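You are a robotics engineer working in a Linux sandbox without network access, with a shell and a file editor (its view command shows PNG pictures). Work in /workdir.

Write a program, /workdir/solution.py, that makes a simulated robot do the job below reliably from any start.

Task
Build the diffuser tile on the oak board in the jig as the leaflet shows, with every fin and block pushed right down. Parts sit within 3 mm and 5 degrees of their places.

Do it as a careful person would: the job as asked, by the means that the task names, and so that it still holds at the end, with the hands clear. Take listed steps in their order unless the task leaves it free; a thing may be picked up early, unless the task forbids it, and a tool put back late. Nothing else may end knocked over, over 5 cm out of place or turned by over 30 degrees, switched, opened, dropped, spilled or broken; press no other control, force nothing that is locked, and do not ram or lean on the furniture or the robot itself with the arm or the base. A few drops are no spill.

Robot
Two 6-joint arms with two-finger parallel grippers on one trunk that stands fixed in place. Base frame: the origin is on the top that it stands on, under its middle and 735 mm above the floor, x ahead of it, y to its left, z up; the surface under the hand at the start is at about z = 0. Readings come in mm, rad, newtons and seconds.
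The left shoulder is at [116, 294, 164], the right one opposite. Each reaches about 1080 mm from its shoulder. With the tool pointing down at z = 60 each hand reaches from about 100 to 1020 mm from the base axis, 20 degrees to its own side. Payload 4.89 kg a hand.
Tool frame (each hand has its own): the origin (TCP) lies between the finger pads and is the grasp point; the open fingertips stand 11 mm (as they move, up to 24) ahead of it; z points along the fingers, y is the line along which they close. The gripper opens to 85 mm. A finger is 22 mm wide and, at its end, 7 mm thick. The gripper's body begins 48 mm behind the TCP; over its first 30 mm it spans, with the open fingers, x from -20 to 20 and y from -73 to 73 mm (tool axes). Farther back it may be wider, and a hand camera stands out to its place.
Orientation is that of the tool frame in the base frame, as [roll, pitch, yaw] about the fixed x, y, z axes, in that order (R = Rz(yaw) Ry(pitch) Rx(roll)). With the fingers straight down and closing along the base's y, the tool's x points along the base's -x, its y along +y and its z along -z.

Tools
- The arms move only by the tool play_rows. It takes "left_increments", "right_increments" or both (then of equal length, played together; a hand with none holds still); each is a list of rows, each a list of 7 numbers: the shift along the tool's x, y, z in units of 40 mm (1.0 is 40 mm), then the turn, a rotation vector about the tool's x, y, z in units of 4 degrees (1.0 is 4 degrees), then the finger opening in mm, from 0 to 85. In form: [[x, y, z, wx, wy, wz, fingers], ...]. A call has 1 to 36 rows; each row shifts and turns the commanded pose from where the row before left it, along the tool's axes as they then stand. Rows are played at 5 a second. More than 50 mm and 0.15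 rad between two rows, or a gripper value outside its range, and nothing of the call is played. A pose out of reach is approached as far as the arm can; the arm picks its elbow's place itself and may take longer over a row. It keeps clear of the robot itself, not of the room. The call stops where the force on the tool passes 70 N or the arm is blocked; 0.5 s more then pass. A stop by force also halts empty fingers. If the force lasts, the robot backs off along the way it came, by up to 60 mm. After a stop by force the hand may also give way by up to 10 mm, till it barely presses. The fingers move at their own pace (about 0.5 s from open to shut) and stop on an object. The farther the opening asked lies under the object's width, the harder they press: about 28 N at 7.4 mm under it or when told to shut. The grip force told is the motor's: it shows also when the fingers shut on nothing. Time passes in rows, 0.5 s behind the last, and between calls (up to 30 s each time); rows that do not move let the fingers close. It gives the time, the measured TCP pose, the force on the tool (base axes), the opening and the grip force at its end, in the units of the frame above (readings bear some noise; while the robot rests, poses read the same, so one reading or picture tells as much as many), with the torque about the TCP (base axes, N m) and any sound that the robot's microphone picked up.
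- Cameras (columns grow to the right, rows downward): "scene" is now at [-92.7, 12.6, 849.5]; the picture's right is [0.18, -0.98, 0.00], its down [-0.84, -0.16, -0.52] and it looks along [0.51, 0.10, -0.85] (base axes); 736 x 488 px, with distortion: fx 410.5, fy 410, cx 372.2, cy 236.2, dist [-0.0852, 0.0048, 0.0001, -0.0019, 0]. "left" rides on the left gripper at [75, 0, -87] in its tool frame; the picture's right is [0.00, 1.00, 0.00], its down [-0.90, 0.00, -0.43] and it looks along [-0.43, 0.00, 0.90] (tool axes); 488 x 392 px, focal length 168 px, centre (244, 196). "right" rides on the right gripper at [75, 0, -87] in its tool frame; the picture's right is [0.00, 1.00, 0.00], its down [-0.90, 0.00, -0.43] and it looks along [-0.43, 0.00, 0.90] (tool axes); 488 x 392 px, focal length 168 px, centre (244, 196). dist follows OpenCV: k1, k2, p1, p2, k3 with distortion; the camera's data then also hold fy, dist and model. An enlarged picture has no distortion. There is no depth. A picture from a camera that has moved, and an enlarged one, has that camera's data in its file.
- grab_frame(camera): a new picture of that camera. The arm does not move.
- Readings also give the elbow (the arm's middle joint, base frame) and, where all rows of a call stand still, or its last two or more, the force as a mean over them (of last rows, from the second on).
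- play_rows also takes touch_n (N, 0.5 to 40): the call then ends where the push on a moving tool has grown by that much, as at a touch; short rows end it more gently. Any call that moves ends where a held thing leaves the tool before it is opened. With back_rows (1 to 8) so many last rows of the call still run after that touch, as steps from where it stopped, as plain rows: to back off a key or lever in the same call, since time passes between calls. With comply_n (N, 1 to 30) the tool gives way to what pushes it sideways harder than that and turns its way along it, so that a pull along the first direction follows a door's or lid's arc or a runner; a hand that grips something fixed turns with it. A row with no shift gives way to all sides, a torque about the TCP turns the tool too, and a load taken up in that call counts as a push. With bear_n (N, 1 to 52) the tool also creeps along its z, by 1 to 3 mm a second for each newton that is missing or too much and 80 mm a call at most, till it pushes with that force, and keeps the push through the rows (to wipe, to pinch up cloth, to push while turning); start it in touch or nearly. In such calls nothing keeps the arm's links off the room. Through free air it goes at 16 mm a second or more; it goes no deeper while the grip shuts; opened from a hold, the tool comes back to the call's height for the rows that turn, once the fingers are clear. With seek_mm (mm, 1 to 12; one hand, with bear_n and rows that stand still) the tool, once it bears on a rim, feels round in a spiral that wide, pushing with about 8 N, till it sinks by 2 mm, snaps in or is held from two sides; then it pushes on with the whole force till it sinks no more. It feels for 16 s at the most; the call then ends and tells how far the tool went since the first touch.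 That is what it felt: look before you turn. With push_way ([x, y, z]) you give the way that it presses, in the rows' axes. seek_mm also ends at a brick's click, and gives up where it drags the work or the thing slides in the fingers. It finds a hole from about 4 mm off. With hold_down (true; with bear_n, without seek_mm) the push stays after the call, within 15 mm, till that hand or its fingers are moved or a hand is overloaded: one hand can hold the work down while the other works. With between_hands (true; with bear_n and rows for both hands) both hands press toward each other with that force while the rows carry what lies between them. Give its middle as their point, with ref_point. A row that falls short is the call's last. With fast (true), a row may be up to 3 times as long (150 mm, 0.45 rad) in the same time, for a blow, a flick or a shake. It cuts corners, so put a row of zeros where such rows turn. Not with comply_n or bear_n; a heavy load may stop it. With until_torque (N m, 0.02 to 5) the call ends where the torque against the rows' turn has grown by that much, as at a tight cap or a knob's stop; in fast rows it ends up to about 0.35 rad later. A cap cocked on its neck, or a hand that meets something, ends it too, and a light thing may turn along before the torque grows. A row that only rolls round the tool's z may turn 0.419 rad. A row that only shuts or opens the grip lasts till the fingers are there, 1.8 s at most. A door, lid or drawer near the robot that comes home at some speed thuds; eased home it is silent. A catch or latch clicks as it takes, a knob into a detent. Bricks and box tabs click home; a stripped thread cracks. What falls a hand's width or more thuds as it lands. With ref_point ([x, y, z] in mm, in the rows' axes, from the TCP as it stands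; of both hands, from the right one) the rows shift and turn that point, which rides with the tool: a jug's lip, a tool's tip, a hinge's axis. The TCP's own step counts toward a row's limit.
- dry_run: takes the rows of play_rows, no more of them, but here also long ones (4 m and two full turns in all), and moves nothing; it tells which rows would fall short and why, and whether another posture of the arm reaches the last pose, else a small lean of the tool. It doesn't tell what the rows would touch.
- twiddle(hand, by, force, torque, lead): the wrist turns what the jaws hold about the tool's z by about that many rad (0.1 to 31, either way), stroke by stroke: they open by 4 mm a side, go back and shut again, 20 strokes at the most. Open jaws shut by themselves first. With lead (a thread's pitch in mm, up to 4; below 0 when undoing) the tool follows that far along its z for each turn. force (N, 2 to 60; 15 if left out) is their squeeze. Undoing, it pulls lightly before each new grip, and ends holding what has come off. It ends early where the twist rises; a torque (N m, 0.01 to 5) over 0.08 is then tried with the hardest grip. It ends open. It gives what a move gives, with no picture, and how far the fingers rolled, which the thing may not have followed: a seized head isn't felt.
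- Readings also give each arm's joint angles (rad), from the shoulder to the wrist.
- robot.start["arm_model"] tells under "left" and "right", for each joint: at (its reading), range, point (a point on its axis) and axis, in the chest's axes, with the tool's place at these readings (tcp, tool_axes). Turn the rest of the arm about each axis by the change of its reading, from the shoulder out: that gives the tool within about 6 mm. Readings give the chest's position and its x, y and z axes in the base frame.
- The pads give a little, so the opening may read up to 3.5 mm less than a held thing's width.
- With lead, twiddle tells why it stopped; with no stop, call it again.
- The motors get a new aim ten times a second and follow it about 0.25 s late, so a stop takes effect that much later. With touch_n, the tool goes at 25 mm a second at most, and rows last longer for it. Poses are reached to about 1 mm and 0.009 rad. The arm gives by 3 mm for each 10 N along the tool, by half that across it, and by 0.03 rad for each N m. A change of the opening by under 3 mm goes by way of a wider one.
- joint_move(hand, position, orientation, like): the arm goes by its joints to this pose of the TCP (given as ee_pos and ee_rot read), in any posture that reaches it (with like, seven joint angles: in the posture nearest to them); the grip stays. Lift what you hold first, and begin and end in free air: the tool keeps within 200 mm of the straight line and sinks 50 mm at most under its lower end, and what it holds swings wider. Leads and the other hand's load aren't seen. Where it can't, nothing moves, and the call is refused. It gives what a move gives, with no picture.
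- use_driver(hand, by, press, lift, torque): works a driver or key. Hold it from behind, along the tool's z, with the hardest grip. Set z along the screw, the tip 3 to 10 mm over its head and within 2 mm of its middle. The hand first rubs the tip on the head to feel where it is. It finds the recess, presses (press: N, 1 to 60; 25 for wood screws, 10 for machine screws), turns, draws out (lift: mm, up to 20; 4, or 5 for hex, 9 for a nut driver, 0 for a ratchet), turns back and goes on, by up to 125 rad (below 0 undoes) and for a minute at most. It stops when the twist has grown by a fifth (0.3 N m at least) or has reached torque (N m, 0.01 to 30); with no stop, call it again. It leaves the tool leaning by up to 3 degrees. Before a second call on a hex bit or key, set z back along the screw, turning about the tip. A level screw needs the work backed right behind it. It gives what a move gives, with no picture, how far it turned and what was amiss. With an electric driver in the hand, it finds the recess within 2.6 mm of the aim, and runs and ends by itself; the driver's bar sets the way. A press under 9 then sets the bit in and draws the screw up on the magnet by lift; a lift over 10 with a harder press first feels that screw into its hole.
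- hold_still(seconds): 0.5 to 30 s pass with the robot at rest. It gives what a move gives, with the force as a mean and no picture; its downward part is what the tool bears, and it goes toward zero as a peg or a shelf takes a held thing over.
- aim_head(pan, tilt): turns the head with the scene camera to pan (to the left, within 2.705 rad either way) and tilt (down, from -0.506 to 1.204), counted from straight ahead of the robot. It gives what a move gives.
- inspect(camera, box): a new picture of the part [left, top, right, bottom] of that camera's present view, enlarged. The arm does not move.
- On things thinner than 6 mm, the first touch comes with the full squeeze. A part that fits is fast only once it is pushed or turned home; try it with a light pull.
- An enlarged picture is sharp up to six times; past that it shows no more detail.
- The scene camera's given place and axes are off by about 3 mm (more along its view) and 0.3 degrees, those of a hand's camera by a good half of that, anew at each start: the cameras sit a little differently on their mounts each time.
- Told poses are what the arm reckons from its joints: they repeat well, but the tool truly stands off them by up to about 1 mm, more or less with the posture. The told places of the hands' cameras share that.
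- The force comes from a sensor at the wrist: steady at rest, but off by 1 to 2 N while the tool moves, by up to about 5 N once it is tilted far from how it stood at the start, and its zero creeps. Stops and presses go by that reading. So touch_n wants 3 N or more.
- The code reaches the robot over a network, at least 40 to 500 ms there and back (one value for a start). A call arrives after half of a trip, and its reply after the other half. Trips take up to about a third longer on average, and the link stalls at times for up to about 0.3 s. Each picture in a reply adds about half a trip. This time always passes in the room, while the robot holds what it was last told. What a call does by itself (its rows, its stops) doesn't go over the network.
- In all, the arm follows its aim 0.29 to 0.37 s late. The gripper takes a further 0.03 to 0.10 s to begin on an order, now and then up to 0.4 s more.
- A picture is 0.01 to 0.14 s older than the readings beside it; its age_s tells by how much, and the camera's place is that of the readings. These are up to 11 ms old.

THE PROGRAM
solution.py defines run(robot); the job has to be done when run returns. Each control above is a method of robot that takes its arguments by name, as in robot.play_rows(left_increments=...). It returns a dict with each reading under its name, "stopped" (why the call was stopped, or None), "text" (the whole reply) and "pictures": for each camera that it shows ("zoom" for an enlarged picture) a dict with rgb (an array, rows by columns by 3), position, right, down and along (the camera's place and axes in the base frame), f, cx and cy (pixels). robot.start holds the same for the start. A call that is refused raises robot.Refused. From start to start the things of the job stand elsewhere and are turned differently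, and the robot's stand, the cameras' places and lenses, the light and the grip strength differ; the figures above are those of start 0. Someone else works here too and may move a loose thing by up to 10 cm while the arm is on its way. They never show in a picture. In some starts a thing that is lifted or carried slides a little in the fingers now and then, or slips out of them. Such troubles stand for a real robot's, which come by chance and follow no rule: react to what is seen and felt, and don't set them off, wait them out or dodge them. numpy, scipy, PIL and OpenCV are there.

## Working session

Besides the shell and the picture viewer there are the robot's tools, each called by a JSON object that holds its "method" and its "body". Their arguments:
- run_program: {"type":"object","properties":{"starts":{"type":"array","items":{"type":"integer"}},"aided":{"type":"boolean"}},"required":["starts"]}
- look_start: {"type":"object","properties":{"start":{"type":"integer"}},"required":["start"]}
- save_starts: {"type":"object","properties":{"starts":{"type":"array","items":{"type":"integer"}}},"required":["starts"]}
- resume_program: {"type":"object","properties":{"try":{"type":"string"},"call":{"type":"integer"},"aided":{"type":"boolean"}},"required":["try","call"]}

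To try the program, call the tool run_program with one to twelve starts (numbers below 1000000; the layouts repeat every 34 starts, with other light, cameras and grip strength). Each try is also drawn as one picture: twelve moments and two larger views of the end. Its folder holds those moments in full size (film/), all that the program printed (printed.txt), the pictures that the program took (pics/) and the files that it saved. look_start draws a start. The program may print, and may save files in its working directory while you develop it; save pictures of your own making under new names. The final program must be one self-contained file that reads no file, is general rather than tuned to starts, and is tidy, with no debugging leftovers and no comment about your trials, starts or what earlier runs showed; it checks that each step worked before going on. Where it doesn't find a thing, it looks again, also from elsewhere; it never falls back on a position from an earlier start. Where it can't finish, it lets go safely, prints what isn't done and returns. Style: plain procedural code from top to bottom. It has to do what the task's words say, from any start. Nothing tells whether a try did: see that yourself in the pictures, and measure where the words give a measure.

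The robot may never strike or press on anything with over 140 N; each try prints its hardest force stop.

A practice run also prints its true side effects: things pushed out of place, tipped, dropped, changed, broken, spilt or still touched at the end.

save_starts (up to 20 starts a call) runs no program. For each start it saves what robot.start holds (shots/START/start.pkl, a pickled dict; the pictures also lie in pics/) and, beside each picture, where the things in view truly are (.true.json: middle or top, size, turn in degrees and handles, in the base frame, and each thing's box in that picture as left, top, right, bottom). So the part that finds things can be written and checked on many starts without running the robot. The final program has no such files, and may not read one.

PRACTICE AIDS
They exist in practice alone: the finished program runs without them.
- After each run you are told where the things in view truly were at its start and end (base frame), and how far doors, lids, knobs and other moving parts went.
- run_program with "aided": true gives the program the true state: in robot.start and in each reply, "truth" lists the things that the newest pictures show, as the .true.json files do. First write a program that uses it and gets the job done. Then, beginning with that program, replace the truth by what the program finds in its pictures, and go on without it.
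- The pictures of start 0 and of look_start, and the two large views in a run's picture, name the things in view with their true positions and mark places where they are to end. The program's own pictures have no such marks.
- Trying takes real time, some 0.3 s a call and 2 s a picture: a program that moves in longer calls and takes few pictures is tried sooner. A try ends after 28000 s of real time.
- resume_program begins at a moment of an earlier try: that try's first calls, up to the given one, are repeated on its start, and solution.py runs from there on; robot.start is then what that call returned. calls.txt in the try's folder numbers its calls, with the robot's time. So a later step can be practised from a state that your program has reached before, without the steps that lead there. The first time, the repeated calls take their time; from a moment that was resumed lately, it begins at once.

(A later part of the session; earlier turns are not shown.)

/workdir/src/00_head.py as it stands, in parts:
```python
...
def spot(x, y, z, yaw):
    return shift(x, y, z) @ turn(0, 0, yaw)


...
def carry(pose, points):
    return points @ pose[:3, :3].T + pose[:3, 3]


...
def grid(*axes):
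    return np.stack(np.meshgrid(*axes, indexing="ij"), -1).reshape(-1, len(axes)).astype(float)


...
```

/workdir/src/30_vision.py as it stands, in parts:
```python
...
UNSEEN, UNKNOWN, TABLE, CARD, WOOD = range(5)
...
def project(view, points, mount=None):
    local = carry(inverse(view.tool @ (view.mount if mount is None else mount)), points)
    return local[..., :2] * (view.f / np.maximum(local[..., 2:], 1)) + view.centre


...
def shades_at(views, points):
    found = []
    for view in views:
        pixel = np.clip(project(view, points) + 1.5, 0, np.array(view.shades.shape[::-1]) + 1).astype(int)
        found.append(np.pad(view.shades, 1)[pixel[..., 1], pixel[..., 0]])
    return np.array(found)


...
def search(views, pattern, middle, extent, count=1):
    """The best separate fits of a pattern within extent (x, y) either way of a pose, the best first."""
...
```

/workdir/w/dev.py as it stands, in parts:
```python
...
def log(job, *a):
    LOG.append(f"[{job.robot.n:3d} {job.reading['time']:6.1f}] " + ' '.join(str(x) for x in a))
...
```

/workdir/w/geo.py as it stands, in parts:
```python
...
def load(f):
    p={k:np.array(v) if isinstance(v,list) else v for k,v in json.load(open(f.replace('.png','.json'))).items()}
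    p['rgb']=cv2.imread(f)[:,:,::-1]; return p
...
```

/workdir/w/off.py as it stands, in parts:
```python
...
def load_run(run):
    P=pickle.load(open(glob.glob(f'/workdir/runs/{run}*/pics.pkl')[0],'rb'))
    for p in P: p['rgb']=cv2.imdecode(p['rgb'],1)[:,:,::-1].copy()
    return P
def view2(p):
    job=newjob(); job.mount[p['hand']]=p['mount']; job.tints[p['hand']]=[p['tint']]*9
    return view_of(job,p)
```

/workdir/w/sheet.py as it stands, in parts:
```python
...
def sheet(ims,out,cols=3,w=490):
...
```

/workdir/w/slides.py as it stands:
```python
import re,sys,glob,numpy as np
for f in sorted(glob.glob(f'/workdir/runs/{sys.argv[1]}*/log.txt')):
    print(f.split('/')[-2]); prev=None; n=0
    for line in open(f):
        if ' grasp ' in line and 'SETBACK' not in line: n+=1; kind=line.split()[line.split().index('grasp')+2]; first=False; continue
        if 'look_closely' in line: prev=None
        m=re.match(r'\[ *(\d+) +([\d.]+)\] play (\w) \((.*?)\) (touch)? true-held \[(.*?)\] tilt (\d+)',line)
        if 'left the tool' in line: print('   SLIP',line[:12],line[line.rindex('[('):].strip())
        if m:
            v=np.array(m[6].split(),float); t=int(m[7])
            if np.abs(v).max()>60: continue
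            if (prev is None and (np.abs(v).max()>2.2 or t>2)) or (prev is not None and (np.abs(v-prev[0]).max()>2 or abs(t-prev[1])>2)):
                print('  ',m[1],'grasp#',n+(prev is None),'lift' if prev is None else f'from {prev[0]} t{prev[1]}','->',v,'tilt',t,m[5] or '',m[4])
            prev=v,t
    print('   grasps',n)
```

```bash
cd /workdir; ls runs; nproc; free -g
```

```text
002_start1
004_start9
005_start21
005_start25
005_start3
005_start4
005_start40
005_start55
006_start9
007_start0
008_start0
009_start0
010_start0
011_start34
011_start37
011_start38
011_start43
011_start44
011_start55
011_start59
011_start61
012_start0
013_start68
013_start71
013_start93
013_start95
014_start0
014_start101
014_start68
014_start71
014_start72
014_start78
014_start83
014_start93
2
               total        used        free      shared  buff/cache   available
Mem:               3           0           3           0           0           3
Swap:              0           0           0
```

View /workdir/start0/pics/000_scene.png

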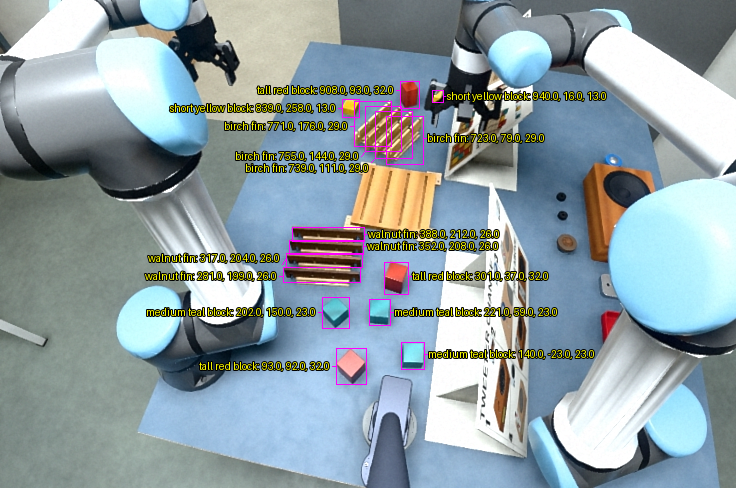

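```bash
cd /workdir && python3 w/slides.py 014 2>&1 | cut -c1-200; for s in 72 83 101 0; do echo == $s; grep -n -B3 -A3 "left the tool" runs/014_start$s/log.txt | cut -c1-210 | head -24; done
```

```text
014_start0
   46 grasp# 1 lift -> [-0.4 -0.4  4.9] tilt 0  723.7,79.0,135.9,-25.9
   200 grasp# 6 from [-0.3 -0.  -0.1] t0 -> [0.1 0.  4.7] tilt 0  600.6,115.2,139.5,90.1
   257 grasp# 7 lift -> [-0.  -0.2 -5.6] tilt 0  527.1,315.2,123.9,90.1
   SLIP [362  694.2] [('left', '(301.6,36.2,152.8,80.8)', 0.0)]
   414 grasp# 17 lift -> [47.  47.5 48.2] tilt 0  577.1,75.1,101.1,-89.9
   416 grasp# 16 from [47.3 47.1 47.6] t0 -> [47.5 47.  28. ] tilt 0  577.1,75.5,81.6,-89.6
   507 grasp# 19 lift -> [-0.3 -0.2 -3.2] tilt 9  558.9,286.6,115.5,87.1
   508 grasp# 19 from [-0.3 -0.2 -3.2] t9 -> [ 0.1 -0.2 -2.4] tilt 6  577.1,75.1,131.1,90.1
   513 grasp# 19 from [-0.1 -0.3 -2. ] t6 -> [-0.2 -0.  -3.9] tilt 1 touch 577.0,75.2,89.6,90.3
   567 grasp# 20 lift -> [-2.6  0.2 -3.3] tilt 9  525.6,279.1,115.5,80.9
   573 grasp# 20 from [-2.1  0.1 -4. ] t9 -> [-2.6  0.2 -4. ] tilt 5 touch 577.6,74.7,90.5,90.1
   615 grasp# 20 from [-1.9  0.3 -4.8] t2 -> [-2.6  0.1 -2.3] tilt 3  527.6,284.5,115.5,90.1
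   grasps 20
014_start101
   SLIP [292  576.6] [('left', '(790.1,196.7,115.4,106.4)', 0.0)]
   320 grasp# 15 from [-0.3  0.2 -0.5] t0 -> [0.5 0.1 5. ] tilt 1  532.9,75.0,151.3,-90.3
   grasps 21
014_start68
   283 grasp# 14 lift -> [-47.4 -46.6  47.1] tilt 0  576.2,75.3,100.6,90.0
   284 grasp# 13 from [-47.4 -46.6  47.1] t0 -> [-47.5 -46.5  27.5] tilt 0  576.4,75.4,81.1,90.0
   grasps 21
014_start71
   197 grasp# 9 lift -> [ 2.9  0.5 -0.3] tilt 0  152.5,285.3,115.5,-91.9
   grasps 20
014_start72
   SLIP [115  210.0] [('right', '(86.7,89.8,128.8,-93.3)', 0.0)]
   123 grasp# 3 lift -> [ 0.3 -0.3  6.1] tilt 0  87.0,90.0,135.9,-95.0
   grasps 3
014_start78
   grasps 14
014_start83
   48 grasp# 1 from [ 0.5  0.3 -0.1] t0 -> [0.1 0.4 3. ] tilt 0  540.0,4.1,146.0,-180.0
   72 grasp# 1 from [-0.1 -0.1  3.3] t1 -> [-0.1  0.   7.7] tilt 1  578.0,4.1,76.0,-180.0
   80 grasp# 1 from [ 0.7 -0.   7.3] t2 -> [ -4.  -55.8  40.1] tilt 104  580.0,6.1,76.0,-180.0
   SLIP [ 81  183.2] [('left', '(577.6,6.6,75.6,-180.0)', 0.0)]
   158 grasp# 5 lift -> [-24.1  -0.1  -5.6] tilt 0  556.8,3.6,135.9,-179.9
   180 grasp# 6 lift -> [-41.6   0.   -4.6] tilt 2  561.5,145.4,140.0,179.8
   201 grasp# 7 lift -> [-58.8  -0.4   9.6] tilt 1  561.5,145.6,140.0,179.7
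   206 grasp# 7 from [-58.8  -0.1   9.7] t1 -> [ -1.3 -46.9  15.3] tilt 0  580.0,145.1,76.0,-180.0
   209 grasp# 7 from [ -0.7 -46.8  14.4] t0 -> [ -0.9 -46.7  11.8] tilt 0 touch 579.6,144.7,73.7,-179.7
   211 grasp# 7 from [ -0.1 -46.9  12. ] t0 -> [-59.2  -0.1   7.8] tilt 3  580.5,145.0,146.0,-179.8
   215 grasp# 7 from [-58.7   0.3   7.3] t3 -> [ -2.4 -47.3  13.6] tilt 0  580.0,145.1,76.0,-180.0
   217 grasp# 7 from [ -1.5 -47.2  14.3] t0 -> [ -1.6 -47.1  11.7] tilt 0 touch 579.5,145.0,73.7,179.8
   219 grasp# 7 from [ -1.5 -47.1  11.7] t0 -> [-59.4   0.4   7.4] tilt 3  579.6,145.0,146.0,179.8
   223 grasp# 7 from [-58.6   0.2   7.8] t3 -> [  1.  -47.   13.6] tilt 0  582.0,145.1,76.0,-180.0
   224 grasp# 7 from [  1.  -47.   13.6] t0 -> [  1.1 -46.9  11.5] tilt 0 touch 581.8,144.9,73.5,-179.7
   226 grasp# 7 from [  1.3 -46.8  11.5] t0 -> [-58.8   0.4   7.3] tilt 3  582.0,144.8,146.0,-179.7
   230 grasp# 7 from [-58.9   0.4   7.1] t3 -> [ -2.8 -46.6  14.6] tilt 0  578.0,145.1,76.0,-180.0
   231 grasp# 7 from [ -2.8 -46.6  14.6] t0 -> [ -3. -47.  12.] tilt 0 touch 578.3,145.1,73.8,179.8
   233 grasp# 7 from [ -3. -47.  12.] t0 -> [-59.5  -0.2   6.5] tilt 3  578.3,145.1,146.0,179.8
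   237 grasp# 7 from [-58.8   0.6   7.1] t3 -> [ -0.7 -47.4  13.9] tilt 0  580.0,147.1,76.0,-180.0
   238 grasp# 7 from [ -0.7 -47.4  13.9] t0 -> [ -0.6 -48.1  11.8] tilt 0 touch 580.1,147.2,73.7,-179.8
   240 grasp# 7 from [ -0.6 -48.1  11.8] t0 -> [-59.3  -0.1   7.2] tilt 3  580.1,147.2,146.0,-179.8
   244 grasp# 7 from [-59.5   0.3   7.4] t3 -> [  0.  -44.2  16.8] tilt 0  580.0,143.1,76.0,-180.0
   248 grasp# 7 from [ -1.3 -44.7  15.7] t0 -> [-58.8   0.9   9.7] tilt 0  579.6,143.6,146.0,179.8
   grasps 7
014_start93
   grasps 4
== 72
68-[110  200.3] look_closely #22 r b(86.9,89.9,0.0,86.5) err[-0.1 -0.1 -0. ] -1
69-[114  209.2] play r (86.9,89.9,129.9,-93.5)  true-held [ 0.2  0.5 79. ] tilt 0 z[0.0, 46.0]
70-[114  209.2] grasp r birch (86.9,89.9,49.9,-93.5) tilt 0 open 28 gap 6 w 0.0 
71:[115  210.0] SETBACK in play stopped in row 1 (right hand): the held thing left the tool; the commanded pose is now the measured one [('right', '(86.7,89.8,128.8,-93.3)', 0.0)]
72-[119  213.1] look_closely #23 r b(87.0,90.0,6.0,85.0) err[-0. -0.  6.] -2
73-[123  221.8] play r (87.0,90.0,135.9,-95.0)  true-held [ 0.3 -0.3  6.1] tilt 0 z[80.0, 127.0]
74-[123  221.8] grasp r birch (87.0,90.0,55.9,-95.0) tilt 0 open 28 gap 10 w 6.1 
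== 83
40-[ 78  178.7] measure_load #20 (array([ 0.3,  0.1,  8.5, -0.3]), np.float64(0.9107142857142857)) true-held [0.7 0.3 7.6] tilt 2 z[85.0, 137.0]
41-[ 79  180.6] play l (580.0,6.1,146.0,-180.0)  true-held [ 0.7 -0.   7.3] tilt 2 z[84.0, 137.0]
42-[ 80  182.2] play l (580.0,6.1,76.0,-180.0)  true-held [ -4.  -55.8  40.1] tilt 104 z[0.0, 17.0]
43:[ 81  183.2] SETBACK in play stopped in row 1 (left hand): the held thing left the tool; the commanded pose is now the measured one [('left', '(577.6,6.6,75.6,-180.0)', 0.0)]
44-[ 85  187.8] look_closely #21 l b(560.6,4.5,6.0,-0.0) err[-20.4  53.5  22. ] -1
45-[ 88  195.9] SETBACK in grasp the fingers did not close on the birch part [('left', '(560.6,4.5,55.9,180.0)', 0.0)]
46-[ 93  206.6] look_closely #22 l NOT SEEN birch(560.6,4.5,6.0,-0.0){'name': 'birch fin', 'centre': [581.0, -49.0, 7.0], 'size': [167.0, 6.0, 46.0], 'yaw': -179.0, 'tilt': 101, 'foot_top_z': [0.0, 15.0]}
== 101
164-[283  557.8] play l (787.2,206.9,57.5,106.6)  true-held [0.7 0.6 0.7] tilt 0 z[24.0, 50.0]
165-[284  560.7] play l (787.1,206.6,33.5,106.6) touch true-held [ 0.7 -0.2  0.7] tilt 0 z[0.0, 26.0]
166-[288  566.8] look_closely #45 l y(789.6,196.5,0.0,16.5) err[-0.4  0.5  0. ] -1
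167:[292  576.6] SETBACK in play stopped in row 6 (left hand): the held thing left the tool; the commanded pose is now the measured one [('left', '(790.1,196.7,115.4,106.4)', 0.0)]
168-[297  584.2] look_closely #46 l y(790.3,196.3,0.0,14.3) err[ 0.3  0.3 -0. ] -3
169-[301  593.1] play l (790.3,196.3,115.5,-165.7)  true-held [-0.5 -0.3 -0.6] tilt 0 z[80.0, 106.0]
170-[301  593.1] grasp l yellow (790.3,196.3,35.5,-165.7) tilt 0 open 62 gap 16 w 40.0 
== 0
257-[357  683.5] look_closely #52 l r(301.3,36.4,0.0,80.7) err[ 0.3 -0.6  0. ] -0
258-[361  693.1] play l (301.3,36.4,153.5,80.7)  true-held [ -3.1 -63.8  88.3] tilt 93 z[1.0, 46.0]
259-[361  693.1] grasp l red (301.3,36.4,73.5,80.7) tilt 0 open 62 gap 50 w 0.0 
260:[362  694.2] SETBACK in play stopped in row 1 (left hand): the held thing left the tool; the commanded pose is now the measured one [('left', '(301.6,36.2,152.8,80.8)', 0.0)]
261-[366  698.0] look_closely #53 l NOT SEEN red(301.6,36.0,0.0,-99.2){'name': 'tall red block', 'centre': [237.0, 44.0, 20.0], 'size': [40.0, 40.0, 64.0], 'yaw': -153.0, 'tilt': 90, 'foot_top_z': [0.0, 40.0]}
262-[368  701.1] look_closely #54 l r(92.6,92.5,0.0,59.2) err[-0.4  0.5  0. ] 0
263-[372  710.7] play l (92.6,92.5,153.5,59.2)  true-held [-0.4 -0.  -0.3] tilt 0 z[79.0, 144.0]
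```

```bash
cd /workdir && cat w/col.py | head -40; cat w/v1.py; cat w/sheet.py; ls runs/014_start72; python3 -c "
import pickle
P=pickle.load(open('runs/014_start72/pics.pkl','rb'))
print(P[12]['truth'][:3]); print(P[12]['r'].keys())"
```

```text
from kin import *
import json,glob
import colorsys
np.set_printoptions(precision=2,suppress=True,linewidth=200)
S=[]
for s in range(34):
    d=pickle.load(open(f'../shots/{s}/start.pkl','rb'))
    for h in SIDE: S.append((d['pictures'][h],json.load(open(f'../shots/{s}/pics/000_{h}.true.json'))['things']))
for f in glob.glob('../runs/011*/pics.pkl'):
    S+=[(p,p['truth']) for p in pickle.load(open(f,'rb')) if p['hand']!='scene']
D={}; tabs=[]
for p,th in S:
    im=p['rgb'].astype(float)+4
    m=(im[...,2]>1.25*im[...,0])&(im[...,2]>1.1*im[...,1])&(im[...,2]>60); m[208:]=0
    if m.sum()<2000: continue
    t=np.median(np.log(im[m]/im[m][:,1:2]),0); tabs.append(np.r_[t[[0,2]],np.median(im[m][:,1])])
    for o in th:
        if 'block' in o['name'] or 'fin' in o['name']:
            for z in (o['foot_top_z'][1],o['centre'][2]):
                u=proj(p,[*o['centre'][:2],z])
                if 3<u[0]<484 and 3<u[1]<205:
                    c=im[int(u[1]),int(u[0])]; D.setdefault(o['name'],[]).append(np.r_[c,t])
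tabs=np.array(tabs); print('table logR/G logB/G G',np.percentile(tabs,[0,10,50,90,100],axis=0))
t0=np.median(tabs,0)
img=np.full((700,900,3),255,np.uint8)
for (n,v),c in zip(sorted(D.items()),[(120,180,220),(160,160,0),(0,200,230),(0,0,255),(30,50,90)]):
    v=np.array(v); rgb=v[:,:3]*np.exp(-(v[:,3:]-[t0[0],0,t0[1]]))
    hsv=cv2.cvtColor((rgb/255).astype(np.float32)[None],cv2.COLOR_RGB2HSV)[0]; hsv[:,0]=(hsv[:,0]+60)%360-60
    print(n,len(v),*[np.percentile(hsv[:,k],[2,10,50,90,98]) for k in range(3)])
    for q in hsv: cv2.circle(img,(int((q[0]+40)*3.3),int(690-q[1]*680)),2,c,-1)
cv2.imwrite('a.png',img)
from off import *
import sys
P=load_run(sys.argv[1])
idx=eval(sys.argv[2])
for k in idx: print(k,P[k]['hand'],np.array(P[k]['r'][P[k]['hand']+'_ee_pos']),np.degrees(P[k]['r'][P[k]['hand']+'_ee_rot']))
sheet([(k,P[k]['rgb'][:,:,::-1]) for k in idx],'/workdir/w/o.png',int(sys.argv[3]),int(sys.argv[4]))
import sys,cv2,numpy as np,pickle
def sheet(ims,out,cols=3,w=490):
    res=[]
    for k,im in ims:
        h=int(w*0.8); s=min(w/im.shape[1],h/im.shape[0])
        im=cv2.resize(im,None,fx=s,fy=s,interpolation=cv2.INTER_AREA if s<1 else cv2.INTER_CUBIC)
        c=np.zeros((h,w,3),np.uint8); c[:im.shape[0],:im.shape[1]]=im[:h,:w]
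        cv2.putText(c,str(k),(5,20),0,0.6,(255,0,255),2); res.append(c)
    while len(res)%cols: res.append(np.zeros_like(res[0]))
    cv2.imwrite(out,np.vstack([np.hstack(res[i:i+cols]) for i in range(0,len(res),cols)]))
if __name__=='__main__':
    P=pickle.load(open(sys.argv[1]+'/pics.pkl','rb'))
    idx=eval(sys.argv[2]); cols=int(sys.argv[3]); w=int(sys.argv[4])
    sheet([(f"{i} {P[i].get('tag','')}",P[i]['rgb'][:,:,::-1]) for i in idx if i<len(P)],'/workdir/w/a.png',cols,w)
calls.txt
film
film.png
log.txt
pics
pics.pkl
printed.txt
solution.py
[{'name': 'birch fin', 'centre': [196.0, 245.0, 29.0], 'size': [167.0, 6.0, 46.0], 'yaw': -82.0, 'tilt': 0, 'foot_top_z': [6.0, 52.0]}, {'name': 'walnut fin', 'centre': [314.0, -122.0, 26.0], 'size': [167.0, 6.0, 40.0], 'yaw': -10.0, 'tilt': 0, 'foot_top_z': [6.0, 46.0]}, {'name': 'birch fin', 'centre': [231.0, 249.0, 29.0], 'size': [167.0, 6.0, 46.0], 'yaw': -82.0, 'tilt': 0, 'foot_top_z': [6.0, 52.0]}]
dict_keys(['stopped', 'time', 'left_ee_pos', 'left_ee_rot', 'left_ft_force', 'left_ft_torque', 'left_width', 'left_finger_force', 'left_joint angles', 'left_elbow', 'right_ee_pos', 'right_ee_rot', 'right_ft_force', 'right_ft_torque', 'right_width', 'right_finger_force', 'right_joint angles', 'right_elbow', "right joints allow a turn about the tool's z of", 'chest position', 'chest axes'])
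```

```bash
cd /workdir/w && cat > t16.py <<'E'
from off import *
ims=[]
for run,idx in (('014_start83',(21,22)),('014_start78',(13,15,25)),('014_start0',(12,16,30,53)),('014_start72',(13,17)),('014_start101',(28,))):
    P=load_run(run)
    for k in idx: ims.append((run[9:]+'/'+str(k),P[k]['rgb'][:,:,::-1]))
sheet(ims,'a.png',4,420)
E
python3 t16.py
```

```text
(no output)
```

View /workdir/w/a.png

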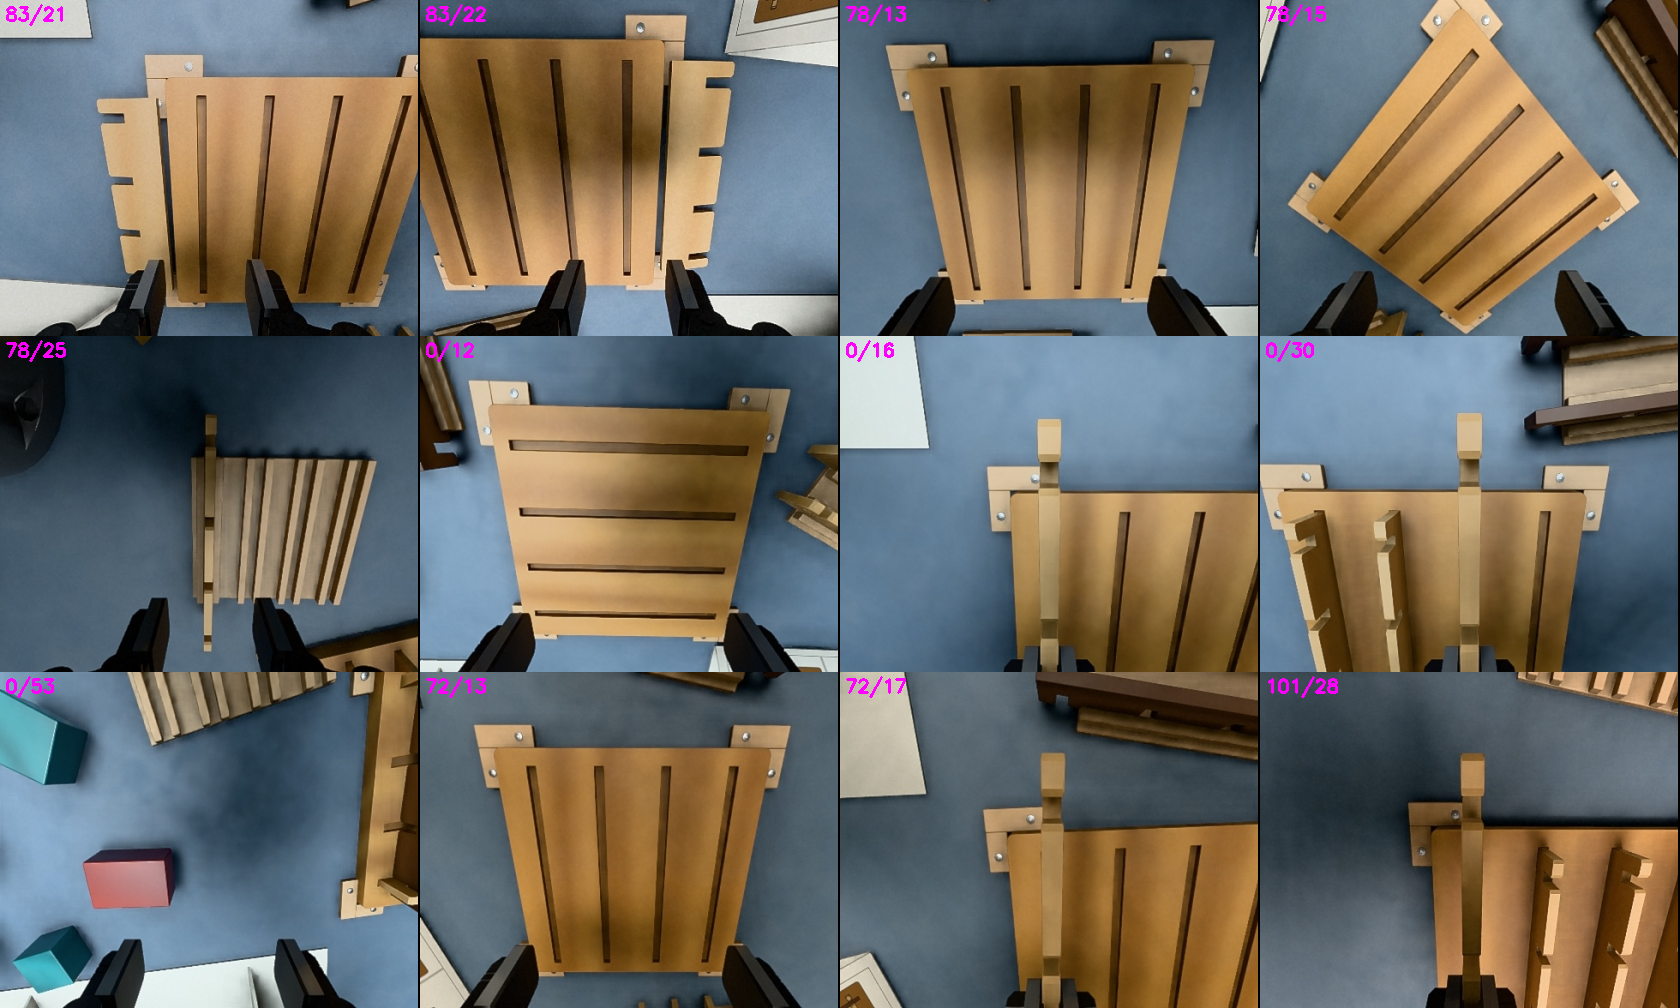

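```bash
cd /workdir/w && cat > t17.py <<'E'
from off import *
import re
runs=[r.split('/')[-1] for r in sorted(glob.glob('../runs/01[34]_*'))]
ims=[]; ALL={}
for run in runs:
    P=load_run(run); Y=[];W=[]
    line=[l for l in open(f'../runs/{run}/log.txt') if ' survey ' in l][0]
    bx,by,_,ba=map(float,re.search(r'board \((.*?)\)',line)[1].split(',')); board=spot(bx,by,0,np.radians(ba))
    for p in P:
        if p['load']: continue
        v=view2(p)
        hsv=cv2.cvtColor(cv2.GaussianBlur(((p['rgb']+4.0)/p['tint']/255).astype(np.float32),(0,0),0.7),cv2.COLOR_RGB2HSV)
        def samp(pts):
            s=shades_at([v],pts)[0]; u=project(v,pts[np.isin(s,(WOOD,5,CARD,UNKNOWN))]).round().astype(int)
            u=u[(u[:,0]>=0)&(u[:,1]>=0)&(u[:,0]<hsv.shape[1])&(u[:,1]<hsv.shape[0])]
            return hsv[u[:,1],u[:,0]]
        placed=False
        for t in p['truth'] or []:
            T=spot(*t['centre'],np.radians(t['yaw']))
            if 'yellow' in t['name']:
                if t['centre'][2]>20: placed=True; continue
                Y.append(samp(carry(T,grid(np.linspace(-12,12,5),np.linspace(-12,12,5),(13,0)))))
            if 'birch' in t['name'] and not placed: W.append(samp(carry(T,grid(np.linspace(-60,60,9),[0],(0,22)))))
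        if not placed: W.append(samp(carry(board,grid(np.linspace(-80,80,6),np.linspace(-80,80,6),[18]))))
    Y=np.vstack(Y);W=np.vstack(W); ALL[run]=Y,W
    im=np.full((400,500,3),255,np.uint8)
    for D,c in ((W,(160,60,0)),(Y,(0,170,255))):
        for q in D[np.random.permutation(len(D))[:1500]]: cv2.circle(im,(int((q[0]-15)*10),int(400-q[1]*400)),1,c,-1)
    cv2.line(im,(235,0),(235,180),(0,0,0)); cv2.line(im,(235,180),(450,180),(0,0,0))
    ims.append((run[4:],im))
pickle.dump(ALL,open('yw.pkl','wb'))
sheet(ims,'a.png',4,420)
E
time python3 t17.py
```

```text
real	0m7.720s
user	0m7.844s
sys	0m0.284s
```

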